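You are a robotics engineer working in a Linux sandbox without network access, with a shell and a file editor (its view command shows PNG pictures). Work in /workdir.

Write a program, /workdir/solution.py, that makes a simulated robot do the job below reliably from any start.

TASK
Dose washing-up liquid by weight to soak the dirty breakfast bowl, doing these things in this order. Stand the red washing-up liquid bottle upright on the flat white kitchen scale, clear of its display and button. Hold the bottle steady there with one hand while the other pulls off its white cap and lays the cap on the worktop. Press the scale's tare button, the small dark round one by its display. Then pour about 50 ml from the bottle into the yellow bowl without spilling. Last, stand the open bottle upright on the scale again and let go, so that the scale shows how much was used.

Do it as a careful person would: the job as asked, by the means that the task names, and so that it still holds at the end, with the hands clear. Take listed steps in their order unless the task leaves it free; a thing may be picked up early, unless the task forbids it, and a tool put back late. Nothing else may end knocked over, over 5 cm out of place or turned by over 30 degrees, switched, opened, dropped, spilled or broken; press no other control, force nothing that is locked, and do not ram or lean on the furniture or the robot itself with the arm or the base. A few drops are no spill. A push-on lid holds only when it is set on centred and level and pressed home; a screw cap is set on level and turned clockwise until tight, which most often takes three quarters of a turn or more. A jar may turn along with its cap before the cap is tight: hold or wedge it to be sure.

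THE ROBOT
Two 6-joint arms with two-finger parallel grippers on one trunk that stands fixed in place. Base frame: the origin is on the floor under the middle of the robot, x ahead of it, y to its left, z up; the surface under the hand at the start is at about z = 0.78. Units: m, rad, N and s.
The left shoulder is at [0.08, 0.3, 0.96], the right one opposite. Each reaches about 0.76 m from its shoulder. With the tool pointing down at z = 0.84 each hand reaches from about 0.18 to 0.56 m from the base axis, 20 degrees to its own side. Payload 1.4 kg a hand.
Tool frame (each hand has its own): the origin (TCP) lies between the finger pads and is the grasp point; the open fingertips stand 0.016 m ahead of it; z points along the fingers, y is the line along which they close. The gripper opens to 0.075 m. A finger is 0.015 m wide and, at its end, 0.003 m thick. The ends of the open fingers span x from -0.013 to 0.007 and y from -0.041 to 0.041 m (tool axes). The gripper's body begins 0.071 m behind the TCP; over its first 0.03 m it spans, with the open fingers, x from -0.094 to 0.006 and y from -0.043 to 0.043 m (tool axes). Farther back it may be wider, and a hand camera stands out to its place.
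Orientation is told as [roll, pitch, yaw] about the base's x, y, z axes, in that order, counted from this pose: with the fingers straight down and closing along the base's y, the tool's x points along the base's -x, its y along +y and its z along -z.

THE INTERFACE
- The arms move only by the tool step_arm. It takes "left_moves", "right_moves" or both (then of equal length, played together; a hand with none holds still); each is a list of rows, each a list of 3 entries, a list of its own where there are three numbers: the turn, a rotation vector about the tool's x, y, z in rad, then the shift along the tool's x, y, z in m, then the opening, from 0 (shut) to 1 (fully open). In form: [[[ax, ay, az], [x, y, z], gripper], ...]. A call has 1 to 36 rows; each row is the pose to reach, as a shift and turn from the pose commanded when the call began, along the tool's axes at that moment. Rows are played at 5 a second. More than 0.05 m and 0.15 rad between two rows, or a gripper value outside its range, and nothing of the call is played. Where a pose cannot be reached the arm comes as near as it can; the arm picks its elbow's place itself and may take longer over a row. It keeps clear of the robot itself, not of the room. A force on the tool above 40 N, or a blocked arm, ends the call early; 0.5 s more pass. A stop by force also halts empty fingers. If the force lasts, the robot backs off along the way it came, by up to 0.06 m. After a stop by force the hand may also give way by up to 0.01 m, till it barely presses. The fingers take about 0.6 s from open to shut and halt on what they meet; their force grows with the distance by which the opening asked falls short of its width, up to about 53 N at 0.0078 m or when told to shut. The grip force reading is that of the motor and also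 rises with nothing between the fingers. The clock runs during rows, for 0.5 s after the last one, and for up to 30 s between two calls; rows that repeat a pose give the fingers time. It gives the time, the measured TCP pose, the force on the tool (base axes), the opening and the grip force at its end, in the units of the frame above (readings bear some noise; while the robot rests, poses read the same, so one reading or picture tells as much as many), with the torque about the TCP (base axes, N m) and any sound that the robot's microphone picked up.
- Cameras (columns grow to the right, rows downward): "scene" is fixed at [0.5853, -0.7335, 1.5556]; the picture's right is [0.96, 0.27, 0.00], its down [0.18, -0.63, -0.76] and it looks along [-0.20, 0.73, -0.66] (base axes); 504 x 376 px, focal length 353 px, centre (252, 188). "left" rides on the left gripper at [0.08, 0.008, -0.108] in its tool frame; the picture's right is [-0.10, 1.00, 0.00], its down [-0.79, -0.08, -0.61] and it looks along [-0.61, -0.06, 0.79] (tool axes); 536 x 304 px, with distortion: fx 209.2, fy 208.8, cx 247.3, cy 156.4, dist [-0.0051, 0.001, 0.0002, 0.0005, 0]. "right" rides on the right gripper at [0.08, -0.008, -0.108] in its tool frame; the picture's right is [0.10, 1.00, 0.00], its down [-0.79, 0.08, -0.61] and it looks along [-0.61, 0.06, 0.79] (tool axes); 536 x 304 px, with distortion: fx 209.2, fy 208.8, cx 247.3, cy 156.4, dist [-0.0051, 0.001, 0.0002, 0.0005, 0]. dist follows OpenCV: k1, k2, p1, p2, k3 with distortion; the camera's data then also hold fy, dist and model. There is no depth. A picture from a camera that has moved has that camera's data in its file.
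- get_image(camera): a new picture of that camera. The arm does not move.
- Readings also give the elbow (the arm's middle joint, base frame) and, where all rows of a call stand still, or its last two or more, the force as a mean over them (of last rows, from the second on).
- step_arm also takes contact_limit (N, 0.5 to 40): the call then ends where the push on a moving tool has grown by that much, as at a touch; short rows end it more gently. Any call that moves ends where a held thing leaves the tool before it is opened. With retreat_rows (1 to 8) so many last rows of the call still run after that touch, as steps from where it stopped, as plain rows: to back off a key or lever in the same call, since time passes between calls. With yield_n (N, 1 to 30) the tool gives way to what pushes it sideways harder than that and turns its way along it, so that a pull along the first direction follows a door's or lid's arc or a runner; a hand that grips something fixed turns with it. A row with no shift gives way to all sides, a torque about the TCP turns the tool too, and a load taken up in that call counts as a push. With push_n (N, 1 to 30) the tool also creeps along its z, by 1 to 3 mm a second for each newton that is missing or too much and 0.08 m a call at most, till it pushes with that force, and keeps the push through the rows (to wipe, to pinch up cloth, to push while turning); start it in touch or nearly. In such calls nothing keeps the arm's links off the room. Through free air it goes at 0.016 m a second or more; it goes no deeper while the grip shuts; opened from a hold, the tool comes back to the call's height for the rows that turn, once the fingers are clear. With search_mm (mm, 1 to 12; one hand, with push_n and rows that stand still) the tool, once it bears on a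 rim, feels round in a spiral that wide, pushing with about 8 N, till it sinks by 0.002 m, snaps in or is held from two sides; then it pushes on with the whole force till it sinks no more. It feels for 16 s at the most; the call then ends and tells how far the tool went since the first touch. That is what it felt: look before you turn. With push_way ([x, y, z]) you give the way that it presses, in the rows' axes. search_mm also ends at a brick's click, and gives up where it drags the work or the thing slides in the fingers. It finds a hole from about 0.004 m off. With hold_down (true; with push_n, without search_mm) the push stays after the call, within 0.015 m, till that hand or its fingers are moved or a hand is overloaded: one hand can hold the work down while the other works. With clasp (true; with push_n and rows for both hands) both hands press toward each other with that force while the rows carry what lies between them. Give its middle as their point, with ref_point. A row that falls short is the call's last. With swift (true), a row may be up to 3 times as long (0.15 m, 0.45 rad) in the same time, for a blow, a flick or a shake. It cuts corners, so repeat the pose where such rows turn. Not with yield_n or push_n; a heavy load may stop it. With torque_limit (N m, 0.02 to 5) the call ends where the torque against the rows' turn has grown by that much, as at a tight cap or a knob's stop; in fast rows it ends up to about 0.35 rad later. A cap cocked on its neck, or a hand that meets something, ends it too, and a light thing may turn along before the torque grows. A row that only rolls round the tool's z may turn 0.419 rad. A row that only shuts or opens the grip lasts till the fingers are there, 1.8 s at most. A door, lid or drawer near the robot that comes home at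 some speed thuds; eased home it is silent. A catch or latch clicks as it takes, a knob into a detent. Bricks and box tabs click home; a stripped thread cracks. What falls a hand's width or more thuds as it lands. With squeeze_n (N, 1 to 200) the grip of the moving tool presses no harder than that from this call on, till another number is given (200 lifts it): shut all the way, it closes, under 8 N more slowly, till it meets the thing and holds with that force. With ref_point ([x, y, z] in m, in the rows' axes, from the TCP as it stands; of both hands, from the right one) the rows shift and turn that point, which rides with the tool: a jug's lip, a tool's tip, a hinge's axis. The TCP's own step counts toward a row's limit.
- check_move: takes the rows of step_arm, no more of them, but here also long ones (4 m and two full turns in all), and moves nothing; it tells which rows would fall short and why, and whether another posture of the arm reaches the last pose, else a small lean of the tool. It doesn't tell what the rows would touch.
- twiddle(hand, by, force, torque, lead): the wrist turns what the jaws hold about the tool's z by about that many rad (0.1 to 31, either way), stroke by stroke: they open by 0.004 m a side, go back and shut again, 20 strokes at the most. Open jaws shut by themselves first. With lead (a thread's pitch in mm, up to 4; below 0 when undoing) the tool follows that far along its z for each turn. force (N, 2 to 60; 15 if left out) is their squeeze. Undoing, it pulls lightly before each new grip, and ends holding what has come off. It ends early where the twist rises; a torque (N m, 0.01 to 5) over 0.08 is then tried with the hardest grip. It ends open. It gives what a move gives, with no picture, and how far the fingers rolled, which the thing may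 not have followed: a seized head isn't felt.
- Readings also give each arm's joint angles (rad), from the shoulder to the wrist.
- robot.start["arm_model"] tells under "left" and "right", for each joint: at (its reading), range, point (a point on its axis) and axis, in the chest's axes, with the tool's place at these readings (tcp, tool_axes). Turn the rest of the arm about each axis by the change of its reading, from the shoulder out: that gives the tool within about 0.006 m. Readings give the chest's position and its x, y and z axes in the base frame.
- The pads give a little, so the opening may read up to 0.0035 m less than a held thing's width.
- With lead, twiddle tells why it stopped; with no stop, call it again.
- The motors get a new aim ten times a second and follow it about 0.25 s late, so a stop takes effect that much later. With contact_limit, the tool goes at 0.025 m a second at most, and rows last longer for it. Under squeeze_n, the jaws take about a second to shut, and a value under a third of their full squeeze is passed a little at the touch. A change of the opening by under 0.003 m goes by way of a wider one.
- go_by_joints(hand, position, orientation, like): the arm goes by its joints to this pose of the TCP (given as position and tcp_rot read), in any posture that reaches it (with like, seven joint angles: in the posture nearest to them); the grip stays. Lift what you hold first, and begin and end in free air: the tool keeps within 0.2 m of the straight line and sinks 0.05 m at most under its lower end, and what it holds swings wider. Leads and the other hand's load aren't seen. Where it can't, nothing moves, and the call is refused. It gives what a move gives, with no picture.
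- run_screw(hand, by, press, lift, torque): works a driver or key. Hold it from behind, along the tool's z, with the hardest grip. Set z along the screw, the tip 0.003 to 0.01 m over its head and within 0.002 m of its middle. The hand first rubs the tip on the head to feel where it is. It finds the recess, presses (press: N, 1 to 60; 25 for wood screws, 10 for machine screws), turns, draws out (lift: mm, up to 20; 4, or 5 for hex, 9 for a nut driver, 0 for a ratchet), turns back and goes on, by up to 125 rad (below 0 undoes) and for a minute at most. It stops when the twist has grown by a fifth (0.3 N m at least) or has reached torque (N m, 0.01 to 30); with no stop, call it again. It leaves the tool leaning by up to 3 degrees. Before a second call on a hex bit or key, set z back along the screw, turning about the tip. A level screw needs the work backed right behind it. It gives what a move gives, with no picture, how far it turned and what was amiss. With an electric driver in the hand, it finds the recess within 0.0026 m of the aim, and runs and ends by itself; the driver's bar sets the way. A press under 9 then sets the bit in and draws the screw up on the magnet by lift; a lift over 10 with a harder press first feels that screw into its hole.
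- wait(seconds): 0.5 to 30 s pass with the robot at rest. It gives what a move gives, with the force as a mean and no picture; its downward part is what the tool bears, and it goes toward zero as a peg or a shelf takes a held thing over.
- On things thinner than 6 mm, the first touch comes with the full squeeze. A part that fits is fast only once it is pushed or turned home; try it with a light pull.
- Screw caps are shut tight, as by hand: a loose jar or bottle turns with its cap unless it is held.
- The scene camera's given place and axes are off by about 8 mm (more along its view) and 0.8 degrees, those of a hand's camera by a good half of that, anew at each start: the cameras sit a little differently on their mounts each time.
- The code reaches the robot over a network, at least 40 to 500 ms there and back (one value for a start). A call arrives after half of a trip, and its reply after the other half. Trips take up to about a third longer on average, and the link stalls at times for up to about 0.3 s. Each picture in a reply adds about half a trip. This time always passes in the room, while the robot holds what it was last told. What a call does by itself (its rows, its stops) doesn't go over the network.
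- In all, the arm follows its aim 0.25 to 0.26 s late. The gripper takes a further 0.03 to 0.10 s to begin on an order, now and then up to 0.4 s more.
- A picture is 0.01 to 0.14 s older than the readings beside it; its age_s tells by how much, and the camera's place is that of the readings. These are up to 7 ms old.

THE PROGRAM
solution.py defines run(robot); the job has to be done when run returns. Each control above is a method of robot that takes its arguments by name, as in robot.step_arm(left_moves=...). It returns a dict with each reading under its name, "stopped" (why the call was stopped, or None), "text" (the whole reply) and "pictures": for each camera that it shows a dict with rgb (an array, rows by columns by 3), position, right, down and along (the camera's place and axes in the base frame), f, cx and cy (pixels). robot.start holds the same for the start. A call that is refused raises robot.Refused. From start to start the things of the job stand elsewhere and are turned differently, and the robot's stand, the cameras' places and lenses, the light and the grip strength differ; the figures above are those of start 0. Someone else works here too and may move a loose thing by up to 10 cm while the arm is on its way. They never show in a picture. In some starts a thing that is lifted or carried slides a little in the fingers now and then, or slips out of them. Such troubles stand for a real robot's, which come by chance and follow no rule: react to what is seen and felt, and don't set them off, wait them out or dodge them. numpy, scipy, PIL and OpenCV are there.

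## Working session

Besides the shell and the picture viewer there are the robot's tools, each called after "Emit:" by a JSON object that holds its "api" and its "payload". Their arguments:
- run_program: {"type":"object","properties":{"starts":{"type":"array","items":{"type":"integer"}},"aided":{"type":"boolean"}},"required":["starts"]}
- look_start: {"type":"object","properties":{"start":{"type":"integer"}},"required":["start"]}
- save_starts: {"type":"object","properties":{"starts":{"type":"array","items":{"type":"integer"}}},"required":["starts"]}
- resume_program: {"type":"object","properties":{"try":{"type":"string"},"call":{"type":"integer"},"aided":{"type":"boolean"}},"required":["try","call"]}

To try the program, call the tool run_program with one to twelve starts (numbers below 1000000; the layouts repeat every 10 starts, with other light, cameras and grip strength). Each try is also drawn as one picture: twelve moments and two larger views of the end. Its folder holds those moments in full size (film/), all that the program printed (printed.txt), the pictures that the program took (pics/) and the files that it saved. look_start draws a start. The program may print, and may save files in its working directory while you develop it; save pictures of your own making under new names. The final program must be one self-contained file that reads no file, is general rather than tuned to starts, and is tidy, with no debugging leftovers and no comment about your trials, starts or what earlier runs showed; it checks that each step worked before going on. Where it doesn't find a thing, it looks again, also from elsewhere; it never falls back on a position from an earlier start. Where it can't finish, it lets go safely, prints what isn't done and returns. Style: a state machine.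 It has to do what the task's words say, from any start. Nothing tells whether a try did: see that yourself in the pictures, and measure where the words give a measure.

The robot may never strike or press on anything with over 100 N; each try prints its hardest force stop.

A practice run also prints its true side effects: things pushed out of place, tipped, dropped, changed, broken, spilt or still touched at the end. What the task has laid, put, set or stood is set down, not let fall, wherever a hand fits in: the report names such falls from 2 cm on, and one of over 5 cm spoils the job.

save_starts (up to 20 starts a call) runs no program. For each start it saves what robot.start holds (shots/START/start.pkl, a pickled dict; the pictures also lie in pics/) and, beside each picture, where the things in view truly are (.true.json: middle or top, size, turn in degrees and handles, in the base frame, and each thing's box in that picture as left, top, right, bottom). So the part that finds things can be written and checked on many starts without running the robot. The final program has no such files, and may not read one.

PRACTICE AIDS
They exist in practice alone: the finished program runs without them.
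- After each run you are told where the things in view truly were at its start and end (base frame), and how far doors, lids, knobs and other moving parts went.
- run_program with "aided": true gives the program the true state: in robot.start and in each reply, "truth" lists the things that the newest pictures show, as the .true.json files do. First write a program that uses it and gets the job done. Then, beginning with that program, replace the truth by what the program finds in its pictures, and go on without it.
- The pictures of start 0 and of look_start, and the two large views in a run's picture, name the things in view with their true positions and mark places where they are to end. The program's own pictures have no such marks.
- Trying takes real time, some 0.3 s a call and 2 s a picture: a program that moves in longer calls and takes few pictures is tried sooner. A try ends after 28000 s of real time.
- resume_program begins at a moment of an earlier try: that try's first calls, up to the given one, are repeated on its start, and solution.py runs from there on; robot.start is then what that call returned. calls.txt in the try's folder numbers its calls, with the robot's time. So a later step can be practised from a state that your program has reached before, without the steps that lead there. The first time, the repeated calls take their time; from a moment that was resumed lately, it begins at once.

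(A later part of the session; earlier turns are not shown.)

```bash
cd /workdir && cat src/e_arm.py
```

```text
# ---------------------------------------------------------------- arms

class Setback(Exception):
    """A step did not go as planned."""


class Arm:
    """One arm: its readings, the pose last commanded, and its ways of moving."""

    def __init__(self, robot, side, readings):
        self.robot, self.side, self.readings = robot, side, readings
        self.inward = -1 if side == "left" else 1
        self.model = Kinematics(robot.start["arm_model"][side], np.array(robot.start["chest position"]))
        self.camera = View(robot.start["pictures"][side]).seen_from(*self.pose)
        self.commanded = self.pose
        self.opening = 1.0
        self.load = 0.0
        self.mount = None
        self.other = None

    @property
    def position(self):
        return np.array(self.readings[self.side + "_position"])

    @property
    def pose(self):
        turned = Rotation.from_euler("xyz", self.readings[self.side + "_tcp_rot"]).as_matrix()
        return self.position, turned @ FINGERS_DOWN

    @property
    def gap(self):
        return self.readings[self.side + "_finger_gap"]

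    @property
    def spheres(self):
        return self.model.spheres(self.angles(self.pose), self.gap)

    def holds(self, width):
        return self.opening == 0 and abs(self.gap - width) < 0.005

    def angles(self, pose):
        q = self.model.solve(*pose)
        if q is None:
            raise Setback(f"a pose is out of the {self.side} arm's reach")
        return q

    def clearance(self, q, gap, obstacles, floor):
        spheres = self.model.spheres(q, gap)
        return min(gap_between(spheres, obstacles), (spheres[:, 2] - spheres[:, 3]).min() - floor)

    def strain(self, poses, gap, obstacles, floor, room=0.025):
        """Zero where all poses are easy, more near joint limits or obstacles, infinite where one cannot be taken."""
        angles = [self.model.solve(*pose) for pose in poses]
        margin = min(self.model.margin(q) for q in angles)
        clearance = min(self.clearance(q, gap, obstacles, floor) for q in angles) if margin > 0.04 else -1
        return np.inf if clearance < 0 else 6 * max(0, 0.22 - margin) + 100 * max(0, room - clearance)

    def look(self, subject=None):
        view = View(self.robot.get_image(camera=self.side)["pictures"][self.side])
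        position, axes = self.pose
        if self.mount is None and self.opening == 1:
            self.mount = fit_mount(view.seen_from(position, axes))
        if self.mount is not None:
            view = view.moved(axes @ self.mount[:3], axes @ self.mount[3:])
        view.hide_own_hand(position, axes, self.gap)
        view.hide_spheres(self.other.spheres, subject)
        return view

    def lookout(self, inward=25 * DEG, dip=70 * DEG):
        """A pose above everything on the worktop, from which the camera overlooks it."""
        yaw = self.inward * inward
        return at_height(self.model.root + 0.2 * heading(yaw), WORKTOP + 0.3), aim(yaw, dip)

    def joint_way(self, stations, stride=0.04, swing=0.13):
        """Poses along straight lines in joint space, from the commanded pose through these joint angles."""
        way = []
        for start, goal in zip([self.angles(self.commanded), *stations], stations):
            count, excess = 0, 2
            while excess > 1:
                count = int(count * excess) + 1
                leg = [self.model.pose(q) for q in np.linspace(start, goal, count + 1)]
                excess = max(max(np.linalg.norm(b[0] - a[0]) / stride, np.linalg.norm(turn_vector(a[1].T @ b[1])) / swing)
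                             for a, b in zip(leg, leg[1:]))
            way += leg[1:]
        return way

    def way_through(self, poses, lift, stride=0.04):
        """The commands that take the soft arm through these poses while it lifts so many newtons."""
        return self.joint_way([self.model.preload(self.angles(pose), lift) for pose in poses], stride)

    def follow(self, way):
        """Play a list of poses, and return what was heard meanwhile."""
        return " ".join(play({self: way[i:i + 36]}) for i in range(0, len(way), 36))

    def go(self, *poses, lift=0.0, stride=0.04):
        return self.follow(self.way_through(poses, self.load + lift, stride))

    def slide(self, pose, stride=0.02):
        """Go to a pose in a straight line, as far as that lies within reach."""
        *line, _ = between(self.pose, pose, stride, 0.08)
        return self.go(*[step for step in line if self.model.solve(*step) is not None], pose)

    def settle(self, pose, tolerance=0.002, stride=0.015):
        """Go straight to a nearby pose, correcting for sag and friction until the readings agree."""
        for _ in range(3):
            position, axes = self.pose
            goal = self.commanded[0] + pose[0] - position, self.commanded[1] @ axes.T @ pose[1]
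            self.follow(self.way_through(between(self.commanded, goal, stride), 0))
            if np.linalg.norm(self.position - pose[0]) < tolerance:
                break

    def travel(self, pose, obstacles):
        """Go to a distant pose with an unloaded arm, over the obstacles where the direct way is not clear."""
        start, goal = self.angles(self.pose), self.angles(pose)
        raised, high = np.array([0, -0.3, 0, 0, 0, 0]), self.angles(self.lookout())

        def clearance(q):
            return self.clearance(q, self.gap, obstacles, SCALE_TOP)

        routes = ([goal], [goal + raised / 2, goal], [start + raised, goal], [goal + raised, goal],
                  [start + raised, goal + raised, goal], [high, goal], [start + raised, high, goal + raised, goal])
        enough = min(0.05, clearance(start) - 0.005, clearance(goal) - 0.005)
        room = [min(enough, *(clearance(q) for leg in zip([start, *route], route) for q in np.linspace(*leg, 12)))
                for route in routes]
        if max(room) < min(enough, 0.01):
            raise Setback(f"the {self.side} arm finds no clear way")
        self.follow(self.joint_way([self.model.preload(q, 0) for q in routes[np.argmax(room)]]))

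    def rise(self, height):
        """Go straight up, levelling the fingers only as far as the wrist demands."""
        position, axes = self.commanded
        across = heading(self.model.bearing(position) + np.pi / 2)
        way = []
        for z in np.arange(position[2] + 0.02, height + 0.02, 0.02):
            for lean in (0, 0.03, 0.06, 0.09, 0.12):
                pose = at_height(position, z), turn(-lean * across) @ axes
                if self.model.margin(self.model.solve(*pose)) > 0.05:
                    way.append(pose)
                    axes = pose[1]
                    break
            else:
                break
        self.follow(way)

    def touch_down(self, lowest, step=0.007):
        """Sink in short steps until the hand stops following, and return what was heard.

        Friction swallows the first steps after a change of direction, so only a later halt counts.
        """
        heard, heights = "", [self.position[2]]
        while heights[-1] > lowest and len(heights) < 16:
            position, axes = self.commanded
            heard += self.follow(self.way_through([(position - step * UP, axes)], 0, 0.004))
            heights.append(self.position[2])
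            under_way = heights[0] - heights[-1] > step or len(heights) > 5
            if under_way and len(heights) > 2 and heights[-3] - heights[-1] < 0.75 * step:
                return heard
        raise Setback(f"the {self.side} hand felt nothing under it")

    def grip(self, opening):
        if opening != self.opening:
            self.opening = opening
            self.follow([self.commanded])

    def let_go(self, opening=1.0):
        """Take the tension out of the arm, so that it stays where it is, and open the fingers."""
        self.load = 0.0
        self.go(self.pose, stride=0.015)
        self.grip(opening)

    def back_off(self, distance=0.085):
        """Draw the hand back on the level, against the way that the fingers point."""
        position, axes = self.pose
        self.slide((position - distance * unit(at_height(axes[:, 2], 0)) + 0.015 * UP, axes), 0.012)


def play(ways):
    """Play a list of poses for each moving arm, and return what was heard."""
    moves, length = {}, max(map(len, ways.values()))
    for arm, way in ways.items():
        start, axes = arm.commanded
        moves[arm.side + "_moves"] = [[turn_vector(axes.T @ pose[1]).tolist(), (axes.T @ (pose[0] - start)).tolist(),
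                                       arm.opening] for pose in way + way[-1:] * (length - len(way))]
    arm = next(iter(ways))
    reply = arm.robot.step_arm(**moves)
    arm.readings.update(reply)
    trouble = reply["stopped"] or ("out of reach" in reply["text"] and "the arm fell short")
    for arm, way in ways.items():
        arm.commanded = arm.pose if trouble else way[-1]
    if trouble:
        raise Setback(trouble)
    return " ".join(line for line in reply["text"].splitlines() if line.startswith("heard"))


# ---------------------------------------------------------------- planning

def easiest(options, purpose):
    """The plan with the least cost among pairs of cost and plan."""
    cost, plan = min(options, key=lambda option: option[0])
    if cost == np.inf:
        raise Setback(f"no posture serves to {purpose}")
    return plan


# How high a hand takes the bottle, how wide that is there, the open fingers' gap, and their best turn inward and dip.
Style = namedtuple("Style", "height width gap slant dip")
CARRYING = Style(0.108, BOTTLE_WIDTH, FULL_GAP, 10 * DEG, 14 * DEG)
STEADYING = Style(0.088, BOTTLE_WIDTH, FULL_GAP, 45 * DEG, 14 * DEG)
UNCAPPING = Style(0.207, CAP_WIDTH, 0.054, 35 * DEG, 22 * DEG)


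class Grasp:
    """A way to take hold of the standing bottle from the side, so high above its foot."""

    def __init__(self, height, yaw, dip):
        self.height, self.yaw, self.dip = height, yaw, dip

    @classmethod
    def plan(cls, arm, foot, style, obstacles):
        """The grasp that comes nearest to a style without straining the arm."""
        def option(slant, dip):
            grasp = cls(style.height, arm.model.bearing(foot) + arm.inward * slant, dip)
            poses = [grasp.pose(foot, UP, back) for back in (0, 0.04, 0.085)] + [grasp.pose(foot + 0.07 * UP, UP)]
            strain = arm.strain(poses, style.gap, obstacles, foot[2] - 0.01)
            return strain + abs(slant - style.slant) + 3 * abs(dip - style.dip), grasp

        return easiest([option(slant * DEG, style.dip + extra * DEG)
                        for slant in range(-60, 61, 5) for extra in (-6, -3, 0, 3, 6)], "grasp the bottle")

    def pose(self, foot, axis, back=0.0):
        """The tool's pose this far short of the grasp, with the fingers alongside the bottle's axis."""
        ahead = heading(self.yaw)
        square = unit(axis - ahead * (axis @ ahead))
        return foot + self.height * axis - back * ahead, turn_between(UP, square) @ aim(self.yaw, self.dip)

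    def viewpoint(self, arm, foot, back, height, obstacles):
        """A pose behind and above the grasp, from which the camera takes in the bottle."""
        def option(swerve, extra):
            yaw, dip = self.yaw + swerve, self.dip + 2 * max(0, height - 0.13) + extra
            pose = foot + max(height, self.height) * UP - back * heading(yaw), aim(yaw, dip)
            return arm.strain([pose], FULL_GAP, obstacles, foot[2]) + 2 * abs(swerve) + 2 * abs(extra), pose

        return easiest([option(swerve * DEG, extra * DEG) for swerve in range(-30, 31, 5) for extra in range(-10, 31, 5)],
                       "look at the bottle")


class Hold:
    """How the bottle sits in a hand that has just closed on it."""

    def __init__(self, arm, grasp):
        self.arm, self.height = arm, grasp.height
        self.axes = turn([0, 0, -grasp.yaw]) @ arm.pose[1]

    def pose(self, foot, turned):
        return foot + self.height * turned[:, 2], turned @ self.axes

    def upright(self, foot, yaw):
        return self.pose(foot, turn([0, 0, yaw]))

    def bottle(self, pose=None):
        """The bottle's foot and axis with the tool at this pose, or where it is now."""
        position, axes = pose or self.arm.pose
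        axis = axes @ self.axes.T @ UP
        return position - self.height * axis, axis


class Pour:
    """A way to tip the held bottle over the bowl: towards this heading, with the hand raised round it by spin."""

    LIP = np.array([0.012, 0.0, BOTTLE_HEIGHT])

    def __init__(self, hold, rim, towards, spin):
        self.hold, self.rim, self.towards, self.spin = hold, rim, towards, spin

    @classmethod
    def plan(cls, hold, rim):
        def option(offset, spin):
            pour = cls(hold, rim, hold.arm.model.bearing(rim) + offset, spin)
            poses = [pour.pose(tilt * DEG) for tilt in (0, 30, 60, 85, 105)]
            strain = hold.arm.strain(poses, BOTTLE_WIDTH, bowl_spheres(rim), SCALE_TOP)
            return strain + abs(offset - 75 * DEG) + abs(spin - 35 * DEG), pour

        return easiest([option(offset * DEG, spin * DEG) for offset in range(30, 151, 15) for spin in (25, 35, 45, 55)],
                       "pour")

    def pose(self, tilt):
        """The tool's pose with the lip above the bowl's middle, as low as the bottle clears the rim."""
        leaning = turn([0, 0, self.towards]) @ turn([0, tilt, 0])
        lip = self.rim + UP * np.interp(tilt / DEG, [0, 30, 60, 80], [0.25, 0.235, 0.155, 0.07])
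        return self.hold.pose(lip - leaning @ self.LIP, leaning @ turn([0, 0, self.spin - np.pi / 2]))

    def watch_pose(self, arm):
        """A pose for the other hand from which its camera sees the bowl's floor and the bottle's neck."""
        poses = [self.pose(tilt * DEG) for tilt in (60, 80, 100)]
        obstacles = np.vstack([bottle_spheres(*self.hold.bottle(pose)) for pose in poses]
                              + [arm.other.model.spheres(arm.other.angles(pose), BOTTLE_WIDTH) for pose in poses])
        necks = [foot + 0.19 * axis for foot, axis in map(self.hold.bottle, poses)]
        sights = np.vstack([self.rim + BOWL_RADIUS * heading(np.arange(0, 360, 30) * DEG), necks])
        camera = arm.camera.moved(0)
        camera.hidden = np.pad(np.zeros_like(camera.hidden[2:, 2:]), 1, constant_values=1)
        camera.hide_own_hand(np.zeros(3), np.eye(3), 0)
        leeway = cv2.distanceTransform((camera.hidden == 0).astype(np.uint8), cv2.DIST_L2, 3)

        def option(around, elevation, distance, aside, roll):
            outward = np.cos(elevation) * heading(self.towards + around) + np.sin(elevation) * UP
            in_tool = camera.axes @ unit([aside, -0.2, 1])
            axes = turn(roll * outward) @ turn_between(in_tool, -outward)
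            position = self.rim + distance * outward - axes @ camera.place
            cost = arm.strain([(position, axes)], 0, obstacles, self.rim[2] + 0.02, 0.05)
            if cost < np.inf:
                cramped = max(0, 30 - sample(leeway, camera.project((sights - position) @ axes)).min())
                cost += 0.08 * cramped + 10 * distance - 4 * elevation + 0.3 * abs(around)
            return cost, (position, axes)

        choices = grid(np.arange(-60, 61, 20) * DEG, np.array([46, 52, 58]) * DEG, [0.22, 0.26, 0.3, 0.35],
                       [-0.6, -0.4, 0.4, 0.6], np.arange(0, 360, 20) * DEG)
        return easiest([option(*choice) for choice in choices.reshape(-1, 5)], "watch the bowl")
```

```bash
cd /workdir && cat src/f_job.py
```

```text
# ---------------------------------------------------------------- the job

class Job:
    """The state machine.  Each state is a method that returns the next state; a setback leads to `recover`."""

    def __init__(self, robot):
        self.robot, self.readings = robot, dict(robot.start)
        self.left, self.right = self.arms = [Arm(robot, side, self.readings) for side in ("left", "right")]
        self.left.other, self.right.other = self.right, self.left
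        self.bottle = self.bowl = self.scale = None  # the bottle's foot, the bowl's rim, a Scale
        self.stood = None  # where a hand last let go of the bottle
        self.hold = self.pour = None
        self.uncapped = self.cap_laid = self.tared = self.dosed = False
        self.used = None  # grams, as the scale last showed them
        self.pool = self.pool_error = 0.0  # millilitres as the camera sees them, and what the scale adds to that
        self.tilt = FIRST_TILT
        self.setbacks = 0
        self.finished = False

    def run(self):
        state = self.prepare
        while state:
            try:
                state = state()
            except (Setback, self.robot.Refused) as trouble:
                print(f"Setback in {state.__name__}: {trouble}")
                self.setbacks += 1
                state = self.recover if self.setbacks <= PATIENCE + 2 else None
        steps = (("stand the bottle on the scale", self.uncapped or self.on_pan()), ("pull off the cap", self.uncapped),
                 ("lay the cap on the worktop", self.cap_laid), ("tare the scale", self.tared),
                 (f"pour {DOSE} ml", self.dosed), ("weigh the open bottle, with the hands clear", self.finished))
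        undone = [step for step, done in steps if not done]
        print("Not done: " + "; ".join(undone) + "." if undone else f"Done: the scale shows that {self.used} g were used.")

    # States, in the order in which they come.

    def prepare(self):
        for arm in self.arms:
            arm.rise(WORKTOP + 0.26)
            arm.go(arm.lookout())
            arm.look()
        return self.survey

    def survey(self):
        """Find the three things with the arms out of the way, and go on with the first step that is still open."""
        middle, bottle, bowl, scale = np.array([0.5, 0.0, WORKTOP]), None, None, None
        for view, slack in self.overviews():
            scale = scale or find_scale(view, middle, 0.4)
            if bowl is None:
                bowl, bowl_view = find_bowl(view, middle, 0.5, slack), view
            if bottle is None:
                bottle, bottle_view = find_bottle(view, middle + 0.01 * UP, 0.5, slack), view
            if scale and bottle and bowl is not None:
                break
        else:
            raise Setback("the bottle, the bowl or the scale cannot be found")
        foot = bottle[0] + 0.1 * (bottle[1] - UP)
        raised = (np.abs(scale.offset(bottle_view.placed(foot, SCALE_TOP), SCALE_MIDDLE)) < SCALE_HALF).all()
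        foot = bottle_view.placed(foot, SCALE_TOP if raised else WORKTOP)
        error = np.zeros(3)
        if self.stood is not None and np.linalg.norm(self.stood - foot) < 0.03:
            error = at_height(self.stood - foot, 0)
        self.bottle, self.scale = foot + error, Scale(scale.display + error, scale.axes)
        self.bowl = bowl_view.placed(bowl, WORKTOP + BOWL_HEIGHT) + error
        return self.next_step()

    def next_step(self):
        if self.tared and not self.pool:
            return self.lift
        if not self.on_pan():
            return self.fetch
        if not self.uncapped:
            return self.steady
        return self.weigh if self.tared else self.tare

    def fetch(self):
        nearer = min(self.arms, key=lambda arm: np.linalg.norm(self.bottle - arm.model.root))
        self.pick_up(nearer, 0.055)
        return self.place

    def place(self):
        scale = find_scale(self.scene(), self.scale.display, 0.13)
        if scale and np.linalg.norm(scale.display - self.scale.display) > 0.03:
            self.scale = scale
        arm = self.hold.arm
        self.set_down(self.scale.at(PAN))
        self.park(arm)
        return self.survey

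    def steady(self):
        self.take_hold(self.left, STEADYING)
        return self.uncap

    def uncap(self):
        """Pull harder and harder on the cap, while the holding hand bears down to keep the bottle on the scale."""
        holding = self.left.pose
        self.left.go(holding, lift=-1.5)
        self.take_hold(self.right, UNCAPPING)
        pulling = self.right.pose
        for pull in (5, *range(7, 19)):
            heard = play({self.left: self.left.way_through([holding], -min(pull - 2.5, 7), 0.015),
                          self.right: self.right.way_through([pulling], pull, 0.015)})
            parted = (self.right.position - pulling[0] - self.left.position + holding[0])[2] > 0.03
            if parted or "pop" in heard:
                break
        self.uncapped = "pop" in heard or (parted and self.right.holds(CAP_WIDTH))
        play({self.left: self.left.way_through([holding], -1.5, 0.015),
              self.right: self.right.way_through([(pulling[0] + 0.05 * parted * UP, pulling[1])], 0, 0.015)})
        if not self.uncapped:
            raise Setback("the cap did not come off")
        self.right.back_off(0.1)
        return self.lay_cap

    def lay_cap(self):
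        arm = self.right
        self.check_grip(arm, CAP_WIDTH, "cap")
        spot, axes = self.place_for_cap()
        arm.travel((spot + 0.1 * UP, axes), self.obstacles(arm))
        arm.slide((spot + 0.025 * UP, axes))
        arm.touch_down(spot[2] - 0.025)
        self.check_grip(arm, CAP_WIDTH, "cap")
        arm.let_go(0.7)
        self.cap_laid = True
        arm.slide((spot + 0.1 * UP, axes))
        return self.release

    def release(self):
        self.left.let_go()
        self.stood = self.bottle
        self.left.back_off()
        self.park(self.left)
        return self.tare

    def tare(self):
        arm = self.right
        panel, _ = self.face_panel()
        panel, _ = self.view_panel(panel, 0.022, 0.012)
        pressing = self.panel_pose(panel)
        arm.settle(self.panel_pose(panel, 0.012))
        heard = arm.touch_down(pressing[0][2] - 0.015, 0.005)
        touching = arm.pose
        for push in (2, 3, 4.5):
            if "click" not in heard:
                heard = arm.go(touching, lift=-push, stride=0.015)
        arm.go(touching, self.panel_pose(panel, 0.03))
        grams = self.read_scale(panel)
        self.tared = "click" in heard if grams is None else abs(grams) <= 1
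        if not self.tared:
            raise Setback("the scale does not show zero")
        return self.lift

    def lift(self):
        self.pick_up(self.right, 0.06)
        return self.carry_to_bowl

    def carry_to_bowl(self):
        """Bring the bottle over the bowl, half tipped, and the other hand's camera to where it sees into the bowl."""
        view = self.scene()
        rim = find_bowl(view, self.bowl, 0.13, 0.02)
        if rim is not None and np.linalg.norm(view.placed(rim, self.bowl[2]) - self.bowl) > 0.03:
            self.bowl = view.placed(rim, self.bowl[2])
        pour = Pour.plan(self.hold, self.bowl)
        self.left.grip(0.0)
        watching = pour.watch_pose(self.left)
        position, axes = self.right.pose
        self.right.slide((at_height(position, pour.pose(0)[0][2]), axes))
        self.right.slide(pour.pose(0))
        self.pour = pour
        self.right.go(*[pour.pose(tilt * DEG) for tilt in (15, 30, 45, 60)])
        self.left.travel(watching, self.obstacles(self.left))
        return self.dose

    def dose(self):
        """Pour in short dips, each a little deeper than the last, and measure the pool in between."""
        self.gauge()
        self.right.go(self.pour.pose(70 * DEG), self.pour.pose(self.tilt - 6 * DEG))
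        while self.pool + self.pool_error < DOSE - 2:
            if self.tilt > 115 * DEG:
                raise Setback("nothing more comes out of the bottle")
            before = self.pool
            self.dip()
            self.gauge()
            gain, missing = self.pool - before, DOSE - self.pool - self.pool_error
            wanted = np.clip(0.55 * missing, 4, 11)
            self.tilt += DEG * (2.5 if self.pool < 0.5 else np.clip(gain / 21 + (wanted - gain) / 5, -1.5, 1.5))
        self.dosed = True
        return self.put_back

    def put_back(self):
        self.stop_pouring()
        return self.place

    def weigh(self):
        panel, _ = self.face_panel()
        grams = self.read_scale(panel)
        if grams is None:
            raise Setback("the display cannot be read")
        self.used, self.pool_error = -grams, -grams - self.pool
        self.dosed = self.used >= DOSE - DOSE_TOLERANCE
        return self.clear if self.dosed else self.lift

    def clear(self):
        for arm in self.arms:
            self.park(arm)
        self.finished = True
        return None

    def recover(self):
        """Put down what the hands hold and draw them back; then look afresh, or give up after too many setbacks."""
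        if self.hold and self.hold.arm.holds(BOTTLE_WIDTH):
            self.stop_pouring()
            self.set_down(self.bottle)
        self.hold = self.pour = None
        if self.uncapped and self.right.holds(CAP_WIDTH):
            self.lay_cap()
        for arm in self.arms:
            if gap_between(np.r_[arm.position, 0.03][None], bottle_spheres(self.bottle)) < 0:
                arm.let_go()
                arm.back_off()
        for arm in self.arms:
            self.park(arm)
        return self.survey if self.setbacks <= PATIENCE else None

    # Looking.

    def scene(self):
        view = View(self.robot.get_image(camera="scene")["pictures"]["scene"], fixed=True)
        for arm in self.arms:
            view.hide_spheres(arm.spheres)
        return view

    def overviews(self):
        """Pictures of the worktop from one place after another, each with the angle by which it may be off."""
        yield self.scene(), 0.02
        for inward in (25, 0, 45, -25):
            for arm in self.arms:
                arm.go(arm.lookout(inward * DEG, 60 * DEG))
            yield self.scene(), 0.02
            for arm in self.arms:
                yield arm.look(), 0.08

    def on_pan(self):
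        return self.scale is not None and np.abs(self.scale.offset(self.bottle, PAN)).max() < 0.028

    def place_for_cap(self):
        """The right hand's pose for laying the cap on a bare spot near the scale, on the robot's side of it."""
        arm, obstacles, view = self.right, self.obstacles(self.right), self.scene()
        patch = grid(*[np.arange(-0.03, 0.031, 0.005)] * 2, [-0.016]).reshape(-1, 3)

        def option(angle, dip):
            outward = heading(angle) @ self.scale.axes
            beside = SCALE_MIDDLE + outward / (np.abs(outward[:2]) / (SCALE_HALF + 0.07)).max()
            spot = at_height(self.scale.at(beside), WORKTOP + 0.016)
            axes = aim(arm.model.bearing(spot), dip)
            colour = np.log(sample(view.rgb, view.project(spot + patch)) + 20)
            clutter = np.ptp(colour, axis=1).mean() + 0.2 * colour.std()
            strain = arm.strain([(spot + z * UP, axes) for z in (0, 0.1)], UNCAPPING.gap, obstacles, 0, 0.04)
            return strain + dip + 2 * clutter + abs(angle - np.pi), (spot, axes)

        return easiest([option(angle * DEG, dip * DEG) for angle in range(110, 251, 10) for dip in range(52, 90, 6)],
                       "lay the cap down")

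    def panel_pose(self, panel, up=0.0, back=0.0):
        """The right hand's pose with its shut fingertips this far above and behind the tare button."""
        yaw = self.right.model.bearing(panel.at(BUTTON))
        axes = aim(yaw, 38 * DEG, 60 * DEG)
        return panel.at(BUTTON) - axes @ FINGERTIP + up * UP - back * heading(yaw), axes

    def face_panel(self):
        self.right.grip(0.0)
        self.right.travel(self.panel_pose(self.scale, 0.085, 0.12), self.obstacles(self.right))
        return self.view_panel(self.scale, 0.085, 0.12)

    def view_panel(self, expected, up, back):
        """Look at the display and button from close by; return where this hand sees the scale, and the picture."""
        self.right.settle(self.panel_pose(expected, up, back), 0.1 * (up + back))
        view = self.right.look()
        panel = fit_panel(view, expected)
        if panel is None:
            yaws = turn_vector(expected.axes)[2] + np.arange(-10, 11, 5) * DEG
            rough = find_scale(view, expected.display, 0.06, yaws)
            panel = rough and fit_panel(view, rough)
        if panel is None:
            raise Setback("the scale's display and button are not where they were")
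        return panel, view

    def read_scale(self, panel):
        """The grams on the display once two pictures agree on them, or None."""
        seen = []
        for up, back in ((0.045, 0.04), (0.06, 0.065), (0.04, 0.03), (0.075, 0.085)):
            panel, view = self.view_panel(panel, up, back)
            seen.append(read_display(view, panel))
            if seen[-1] is not None and seen[-1] in seen[:-1]:
                return seen[-1]
        return None

    def gauge(self):
        """Look into the bowl: follow it where it is not under the lip, and measure the pool."""
        for _ in range(3):
            view = aligned_on_neck(self.left.look(), *self.hold.bottle())
            rim = None if view is None else find_bowl(view, self.bowl, 0.13)
            pool = None if rim is None else pool_volume(view, rim)
            if pool is not None:
                break
            self.wait(1)
        else:
            raise Setback("the bowl cannot be seen under the bottle")
        self.pool = pool
        if np.linalg.norm((rim - self.bowl)[:2]) > 0.012:
            self.bowl = self.pour.rim = at_height(rim, self.bowl[2])

    # Handling.

    def wait(self, seconds):
        self.readings.update(self.robot.wait(seconds=seconds))

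    def obstacles(self, arm, with_bottle=True):
        bottle = bottle_spheres(*self.hold.bottle()) if self.hold else bottle_spheres(self.bottle)
        return np.vstack([arm.other.spheres, bowl_spheres(self.bowl)] + [bottle] * with_bottle)

    def park(self, arm):
        if np.linalg.norm(arm.position - arm.lookout()[0]) > 0.02:
            arm.travel(arm.lookout(), self.obstacles(arm))

    def take_hold(self, arm, style):
        """Come up to the standing bottle, looking at it anew at each stage, and close on its body or its cap."""
        obstacles = self.obstacles(arm, with_bottle=False)
        grasp = Grasp.plan(arm, self.bottle, style, obstacles)
        foot, axis, planned = self.bottle, UP, self.bottle

        def look_again():
            found = find_bottle(arm.look(foot + 0.17 * UP), foot, 0.12, 0.07, axis, capped=style is UNCAPPING)
            if found is None or np.linalg.norm((found[0] + 0.12 * found[1] - planned)[:2]) > 0.045:
                raise Setback("the bottle is not where it was")
            return found

        arm.travel(grasp.viewpoint(arm, foot, 0.14, 0.25, obstacles), self.obstacles(arm))
        arm.grip(style.gap / FULL_GAP)
        foot, axis = look_again()
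        arm.slide(grasp.viewpoint(arm, foot, 0.1, 0.16, obstacles), 0.03)
        foot, axis = look_again()
        for back in (0.065, 0.036, 0.036, 0.036):
            aimed = grasp.pose(foot, axis, back)
            arm.settle(aimed, 0.06 * back)
            foot, axis = look_again()
            if back < 0.05 and np.linalg.norm(grasp.pose(foot, axis, back)[0] - aimed[0]) < 0.005:
                break
        else:
            raise Setback("the pictures do not agree on where the bottle is")
        arm.settle(grasp.pose(foot, axis), stride=0.01)
        arm.grip(0.0)
        self.bottle = at_height(arm.position, self.bottle[2])
        if not arm.holds(style.width):
            raise Setback(f"the {self.side} hand missed its grip")
        return grasp

    def pick_up(self, arm, lift):
        self.hold = Hold(arm, self.take_hold(arm, CARRYING))
        arm.load = BOTTLE_WEIGHT_N
        position, axes = arm.pose
        arm.slide((position + lift * UP, axes), 0.012)
        self.check_grip(arm)

    @staticmethod
    def check_grip(arm, width=BOTTLE_WIDTH, thing="bottle"):
        if not arm.holds(width):
            raise Setback(f"the {thing} is no longer in the fingers")

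    def set_down(self, foot):
        """Carry the upright bottle to a place, lower it until it stands, let go and draw back."""
        hold, arm = self.hold, self.hold.arm
        obstacles = self.obstacles(arm, with_bottle=False)

        def option(offset):
            yaw = arm.model.bearing(foot) + arm.inward * offset
            poses = [hold.upright(foot + shift, yaw) for shift in (0, 0.05 * UP, -0.085 * heading(yaw))]
            return arm.strain(poses, FULL_GAP, obstacles, foot[2]) + abs(offset - 15 * DEG), yaw

        yaw = easiest([option(offset * DEG) for offset in range(-60, 61, 5)], "set the bottle down")
        arm.slide(hold.upright(at_height(foot, max(foot[2] + 0.04, hold.bottle()[0][2])), yaw))
        arm.settle(hold.upright(foot + 0.025 * UP, yaw), 0.004)
        self.check_grip(arm)
        arm.touch_down(foot[2] + hold.height - 0.025)
        arm.let_go()
        self.hold = None
        self.bottle = self.stood = at_height(arm.position, foot[2])
        arm.back_off()

    def dip(self):
        """Tip the bottle about its lip for a moment, from 6 degrees short of the present tilt and back."""
        arm, resting = self.right, self.pour.pose(self.tilt - 6 * DEG)
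        if np.linalg.norm(arm.position - resting[0]) > 0.012:
            arm.go(resting)
        self.check_grip(arm)
        arm.go(*[self.pour.pose(self.tilt - short * DEG) for short in (4, 2, 0.7, 0, 0, 0, 3, 6, 6, 6, 6)])
        if self.pool > 15:
            self.wait(3)

    def stop_pouring(self):
        if self.pour:
            self.right.go(self.pour.pose(75 * DEG), self.pour.pose(60 * DEG))
            self.park(self.left)
            self.right.go(*[self.pour.pose(tilt * DEG) for tilt in (45, 30, 15, 0)])
            self.pour, self.tilt = None, max(self.tilt - 4 * DEG, FIRST_TILT)


def run(robot):
    Job(robot).run()
```

```bash
cd /workdir && cat dev/mk2.sh dev/trace.py dev/wrap.py dev/ld.py dev/t22.py dev/t23.py; cat dev/fake.py
```

```text
cd /workdir; cat src/*.py $1 dev/wrap.py > solution.py; python3 -m py_compile solution.py; date

# ---- dev tracing
import functools
_tf=open('trace.txt','w',buffering=1)
def _f(a,n=3,k=1): return ' '.join(f'{x*k:.{n}f}' for x in np.ravel(a))
def TR(*a): print(f"#{P.n-1} t={P.state.get('time_s',0):.0f}",*a,file=_tf)
def _tb():
    o=P.truth.get('washing-up liquid bottle'); c=P.truth.get('washing-up liquid cap')
    return '' if not o else f"| B {_f(o['centre'])} {o['tilt']}d z{o['foot_top_z'][0]}"+(f" C {_f(c['centre'])} {c['tilt']}d" if c and _state[0] in('uncap','lay_cap','recover') else '')
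_state=['']
def _wrap_state(n):
    f=getattr(Job,n)
    @functools.wraps(f)
    def g(self):
        _state[0]=n; TR('==',n.upper(),_tb()); r=f(self)
        if n=='survey':
            TR('  bottle',_f(self.bottle),'bowl',_f(self.bowl),'pan',_f(self.scale.at(PAN)),'yaw',round(turn_vector(self.scale.axes)[2]/DEG), *(('true bowl',_f(P.T('breakfast bowl')),'scale',_f(P.T('kitchen scale'))) if 'kitchen scale' in P.truth and 'breakfast bowl' in P.truth else ()))
        return r
    setattr(Job,n,g)
for _n in 'prepare survey fetch place steady uncap lay_cap release tare lift carry_to_bowl dose put_back weigh clear recover pick_up_cap stand_up'.split():
    if hasattr(Job,_n): _wrap_state(_n)
def _wrap(n,fmt):
    f=globals()[n]
    def g(*a,**k):
        t=time.process_time(); r=f(*a,**k); TR(' ',n,'None' if r is None else fmt(r,*a),_q(n),f'({time.process_time()-t:.1f}s)'); return r
    globals()[n]=g
def _q(n):
    q=getattr(globals()[{'find_bottle':'fit_bottle'}.get(n,n)],'q' if n!='find_scale' else 'score',None)
    return '' if q is None else 'q '+_f(np.hstack(list(q)) if isinstance(q,(tuple,list)) else q,4).replace('.0000','')
_wrap('find_bottle',lambda r,*a:_f(r[0]+.105*r[1])+' lean '+_f(r[1][:2]/DEG,1)); _wrap('find_bowl',lambda r,*a:_f(r))
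for _n in('find_scale','fit_panel'): _wrap(_n,lambda r,*a:_f(r.at(BUTTON))+' rot '+_f(turn_vector(r.axes)/DEG,0))
_wrap('read_display',lambda r,*a:r); _wrap('pool_volume',lambda r,*a:round(r,1)); _wrap('aligned_on_neck',lambda r,*a:''); _wrap('fit_mount',lambda r,*a:_f(r,1,1e3))
_play=play
def play(ways,**kw):
    try: r=_play(ways,**kw); return r
    except Exception as e: r='EXC '+str(e); raise
    finally:
        extra=[l for l in P.log[-1].get('text','').splitlines() if not l.startswith(('left_','right_','chest','time','heard')) and 'allow' not in l]
        for a,w in ways.items(): TR(f'   {a.side[0]} {len(w)}r',_f(a.position),'cmd',_f(a.commanded[0]-a.position,0,1e3),f'gap {a.gap*1e3:.1f}',_tb(),r,*extra)
_dip=Job.dip
def _d(self): TR('  DIP',round(self.tilt/DEG,2)); _dip(self)
Job.dip=_d
_Setback_init=Setback.__init__
def _si(self,*a): _Setback_init(self,*a); TR('SETBACK',*a)
Setback.__init__=_si

# ---- dev wrapper
import pickle, time
np.set_printoptions(precision=4,suppress=True,linewidth=200)
class Proxy:
    def __init__(s,r):
        s.r=r; s.start=r.start; s.Refused=r.Refused; s.log=[]; s.state={}; s.truth={}; s.n=0; s.note('start',{},r.start)
    def note(s,name,kw,rep):
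        s.n+=1; s.state.update({k:v for k,v in rep.items() if k.startswith(('left_','right_','time_s'))}); tr=rep.get('truth')
        for o in ((tr['things'] if isinstance(tr,dict) else tr) if tr else []): s.truth[o['name']]=o
        d=dict(rep); d.update(n=s.n,call=name,kw=kw,state=dict(s.state),known=dict(s.truth)); s.log.append(d); return rep
    def __getattr__(s,name): return lambda **kw: s.note(name,kw,getattr(s.r,name)(**kw))
    def T(s,name,key='centre'): return np.array(s.truth[name][key])
_run=globals().get('main') or run
def run(robot):
    global P
    P=Proxy(robot)
    try: _run(P)
    finally: pickle.dump(P.log,open('log.pkl','wb'))
import glob,pickle,sys,time,json,os
for f in sorted(glob.glob('/workdir/src/*.py')): exec(compile(open(f).read(),f,'exec'))
np.set_printoptions(precision=4,suppress=True,linewidth=200)
def truth(k):
    T={}
    for kk in (k%10,k%10+10):
      for f in glob.glob(f'/workdir/shots/{kk}/pics/*.true.json'):
        d=json.load(open(f)); d=d['things'] if isinstance(d,dict) else d
        for o in d: T[o['name']]=o
    return {n:np.array(T[m]['centre']) for n,m in (('bottle','washing-up liquid bottle'),('bowl','breakfast bowl'),('scale','kitchen scale'))}
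def hpose(st,h): return np.array(st[h+'_position']),Rotation.from_euler('xyz',st[h+'_tcp_rot']).as_matrix()@FINGERS_DOWN
_d=pickle.load(open('/workdir/shots/0/start.pkl','rb')); KIN={h:Kinematics(_d['arm_model'][h],np.array([0,0,.96])) for h in('left','right')}
def views(run):
    L=pickle.load(open(f'/workdir/runs/{run}/log.pkl','rb')); mount={}; out=[]; states={}; notes={}
    if os.path.exists(f'/workdir/runs/{run}/trace.txt'):
        for l in open(f'/workdir/runs/{run}/trace.txt'):
            if '==' in l: cur=l.split()[3]
            else: states.setdefault(int(l.split()[0][1:]),cur); notes.setdefault(int(l.split()[0][1:]),[]).append(l.strip())
    for i,d in enumerate(L):
        if i==0 or not d.get('pictures'): continue
        for c,pic in d['pictures'].items():
            v=View(pic,c=='scene'); st=d['state']
            if c!='scene':
                p,R=hpose(st,c)
                if 'mount' in d and d['mount'][c].any(): mount[c]=d['mount'][c]
                if mount.get(c) is None and st[c+'_finger_gap']>0.074: mount[c]=fit_mount(v.seen_from(p,R))
                if mount.get(c) is not None: v=v.moved(R@mount[c][:3],R@mount[c][3:])
                v.hide_own_hand(p,R,st[c+'_finger_gap']); v.tool=(p,R)
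            for h in KIN:
                if h!=c: v.hide_spheres(KIN[h].spheres(KIN[h].solve(*hpose(st,h)),st[h+'_finger_gap']),np.array(d['known']['washing-up liquid bottle']['centre'])+.065*UP if c!='scene' and d.get('known') and states.get(i)!='DOSE' else None)
            v.cam=c; v.i=i; v.state=states.get(i); v.notes=notes.get(i,[]); v.n=d.get('n',i+1); v.d=d; v.run=run; v.start=int(run.split('start')[1]); out.append(v)
    return out
def draw(img,v,P,col=(0,255,255),closed=True,k=1):
    cv2.polylines(img,[((v.project(P)*k+(k-1)/2)*16).round().astype(np.int32)],closed,col,1,cv2.LINE_AA,4)
def sheet(tiles,cols,f='/workdir/dev/a.png',scale=1):
    H=max(t.shape[0] for t in tiles); W=max(t.shape[1] for t in tiles); S=np.zeros((H*-(-len(tiles)//cols),W*cols,3),np.uint8)
    for i,t in enumerate(tiles):
        t=np.clip(t,0,255).astype(np.uint8); t=t if t.ndim==3 else t[...,None]
        S[i//cols*H:i//cols*H+t.shape[0],i%cols*W:i%cols*W+t.shape[1]]=t
    cv2.imwrite(f,cv2.resize(S,None,fx=scale,fy=scale,interpolation=cv2.INTER_AREA)[...,::-1])
def label(t,s):
    t=np.ascontiguousarray(np.clip(t,0,255).astype(np.uint8)); cv2.putText(t,s,(2,11),0,0.4,(0,0,255),1); return t
G1=[f'010_start{s}' for s in (0,1,2,3,5,6,7,8,9,11)]
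exec(open('/workdir/dev/ld.py').read())
import re
tiles=[]
for run in sorted(glob.glob('/workdir/runs/'+sys.argv[1]+'_*')):
    T=open(run+'/trace.txt').read().splitlines(); V={v.n-1:v for v in views(os.path.basename(run))}; seen=set()
    for i,l in enumerate(T):
        if '==' in l: st=l.split()[3]
        if 'SETBACK' in l:
            n=int(l.split()[0][1:])
            if n in V and (st,l[-20:]) not in seen:
                seen.add((st,l[-20:])); v=V[n]; tiles.append(label(v.rgb*(1-.3*v.hidden[...,None]),f'{v.start} #{n} {st}')); print(v.start,st,T[i-1],'|',[x for x in T[:i] if '| B' in x][-1].split('|')[1][:24])
sheet(tiles,4,scale=.85)
exec(open('/workdir/dev/ld.py').read())
rng=np.random.default_rng(0); tiles=[]; rows=[]; t0=time.time()
_fb=fit_bottle
def fit_bottle(*a):
    r=_fb(*a); ALL.append((r[0],r[1],fit_bottle.q,fit_outline.dbg)); return r
for run in sorted(glob.glob('/workdir/runs/'+sys.argv[1])):
    V=[v for v in views(os.path.basename(run)) if v.cam!='scene' and v.state in('FETCH','STEADY','UNCAP','LIFT')]; seen=[]
    for v in V:
        if any(np.linalg.norm(v.tool[0]-p)<.006 for p in seen): continue
        seen.append(v.tool[0]); B=np.array(v.d['known']['washing-up liquid bottle']['centre']); foot=B-.105*UP; back=np.linalg.norm((v.tool[0]-B)[:2]); h=.2 if v.state=='UNCAP' else .105
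        ALL=[]; r=find_bottle(v,foot+rng.uniform(-1,1,3)*.005,.12,.07,UP,v.state=='UNCAP')
        err=lambda r: (r[0]+h*r[1]-foot-h*UP)
        best=max(ALL,key=lambda a:a[0]); e=np.linalg.norm(err(best[1])); tol=.009+.12*back
        wrong=max([a[0] for a in ALL if np.linalg.norm(err(a[1])-err(best[1]))>.012]+[0]); rows.append((best[0],wrong,e,back))
        if r is None or e>tol or best[0]<.45:
            print(v.start,v.i,v.state,f'back {back:.3f} q {best[0]:.2f}',np.round(best[2],2),(err(best[1])*1e3).round(),(best[1][1][:2]/DEG).round(1),f'other {wrong:.2f}')
            img=label(v.rgb*(1-.3*v.hidden[...,None]),''); P,E,U,x=best[3]
            for a,u in zip(P,U): cv2.circle(img,(int(a[0]+.5),int(a[1]+.5)),1,(0,255,0) if u else (0,0,255),-1)
            tiles.append(label(img[:260,140:360],f'{v.start} {v.i}'))
rows=np.array(rows); print(len(rows),'best q pct',np.percentile(rows[:,0],[0,5,25,50,90]),'other',np.percentile(rows[:,1],[90,97,100]),'err',np.percentile(rows[:,2],[50,90,100]),time.time()-t0)
if tiles: sheet(tiles[:32],8)
exec(open('/workdir/dev/ld.py').read())
import io,contextlib,traceback
class Fake:
    class Refused(Exception): pass
    def __init__(s,k,rng,amp):
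        s.start=pickle.load(open(f'/workdir/shots/{k}/start.pkl','rb')); T=truth(k); s.cmd={h:hpose(s.start,h) for h in KIN}; s.pose=dict(s.cmd); s.gap={h:.075 for h in KIN}
        s.scale=Scale(T['scale']+[0,-.086,.009],np.eye(3)); s.apple=T['scale']+[.04,-.28,.024]
        def mv(p,r):
            while True:
                q=p+amp*heading(rng.uniform(0,7))
                if q[0]>T['scale'][0]-.27+r*.7 and np.linalg.norm(np.maximum(0,np.abs(q-T['scale'])[:2]-SCALE_HALF))>r and np.linalg.norm((q-s.apple)[:2])>r+.04 or not amp: return q
        s.foot=mv(at_height(T['bottle'],.78),.04); s.rim=mv(at_height(T['bowl'],.848),.075); s.held=None; s.cap=True; s.pool=0; s.t=0; s.calls=0; s.pics=0; s.room={}
    def note(s,k,v): s.room[k]=min(s.room.get(k,(9,)),(round(float(v),3),s.state()))
    def state(s): return [f.name for f in traceback.extract_stack() if 'f_job' in f.filename][1]
    def rep(s,text=''):
        d={'stopped':None,'text':text}
        for h in KIN: d[h+'_position']=s.pose[h][0]; d[h+'_tcp_rot']=Rotation.from_matrix(s.pose[h][1]@FINGERS_DOWN).as_euler('xyz'); d[h+'_finger_gap']=s.gap[h]
        return d
    def wait(s,seconds): s.t+=seconds; return s.rep()
    def get_image(s,camera): s.pics+=1; return {'pictures':s.start['pictures']}
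    def step_arm(s,**kw):
        text=''; s.calls+=1; s.t+=.8+.2*len(next(iter(kw.values())))
        for h in KIN:
            rows=kw.get(h+'_moves'); K=KIN[h]
            if not rows: continue
            assert len(rows)<=36; p0,R0=s.cmd[h]
            for a,d,g in rows:
                c=p0+R0@d,R0@turn(a); assert np.linalg.norm(c[0]-s.cmd[h][0])<.05 and np.linalg.norm(turn_vector(c[1].T@s.cmd[h][1]))<.15
                s.cmd[h]=c; q=K.solve(*c); s.note('margin',K.margin(q)); assert K.margin(q)>0
                p,R=c
                if g>0: s.gap[h]=g*.075; s.held=None if s.held and s.held[0]==h else s.held
                elif s.gap[h] in(.075,) or abs(s.gap[h]-.054)<.002:
                    near=np.linalg.norm((p-s.foot)[:2])<.01; s.gap[h]=0 if not near else .033 if p[2]-s.foot[2]>.18 else .0646
                    if s.gap[h]==.0646: s.held=h,R.T@(s.foot-p),R.T@UP
                if s.held and s.held[0]==h and s.state() in('uncap','release','steady'): p,R=s.pose[h]
                elif s.held and s.held[0]==h:
                    p,R=K.pose(K.preload(q,-2.4)); f=p+R@s.held[1]; fl=.798 if (np.abs(s.scale.offset(f,SCALE_MIDDLE))<SCALE_HALF).all() else .78
                    p=p+max(0,fl-f[2])*UP; s.foot=p+R@s.held[1]; ax=R@s.held[2]; s.pool+=max(0,np.arccos(min(1,ax[2]))/DEG-90-s.pool/21)
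                    s.note('bottle-bowl',gap_between(bottle_spheres(s.foot,ax),bowl_spheres(s.rim)))
                elif s.gap[h]==.033 and s.cap:
                    if p[2]-s.foot[2]>.27: s.cap=False; text='heard: pop'
                    else: p,R=s.pose[h]
                elif s.gap[h]==.033: p=at_height(p,max(p[2],.8))
                elif s.gap[h]==0 and (p+R@FINGERTIP)[2]<.8: p=at_height(p,.8-(R@FINGERTIP)[2]); text='heard: click'
                s.pose[h]=p,R; S={k:KIN[k].spheres(KIN[k].solve(*s.pose[k]),s.gap[k]) for k in KIN}
                s.note('arms',gap_between(S['left'],S['right'])); s.note('bowl',gap_between(S[h],bowl_spheres(s.rim))); s.note('apple',gap_between(S[h],np.r_[s.apple,.04][None]))
                if not s.held and np.linalg.norm((p-s.foot)[:2])>.07: s.note('bottle',gap_between(S[h],bottle_spheres(s.foot)))
        return s.rep(text)
find_bottle=lambda *a,**k:(F.foot.copy(),UP); find_bowl=lambda *a,**k:F.rim.copy(); find_scale=fit_panel=lambda *a,**k:F.scale
read_display=lambda *a:-round(F.pool); aligned_on_neck=lambda v,*a:v; pool_volume=lambda *a:F.pool; fit_mount=lambda v:np.zeros(6)
_gp=Grasp.plan.__func__
def gp(c,arm,foot,st,o):
    g=_gp(c,arm,foot,st,o); print(f'{arm.side[0]}{g.yaw/DEG:.0f}/{g.dip/DEG:.0f}',end=' '); return g
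Grasp.plan=classmethod(gp)
amp=float(sys.argv[1]); rng=np.random.default_rng(int(sys.argv[2]))
for k in range(10):
    F=Fake(k,rng,amp); t=time.time(); print('--',k,F.foot[:2],F.rim[:2]); o=io.StringIO()
    with contextlib.redirect_stdout(o): Job(F).run()
    L=o.getvalue().splitlines(); print('  ',' | '.join(list(dict.fromkeys(L))[:4])[:260]); print('  ',round(F.t),F.calls,F.pics,round(time.time()-t),' '.join(f'{k}={v[0]}@{v[1]}' for k,v in F.room.items()))
```

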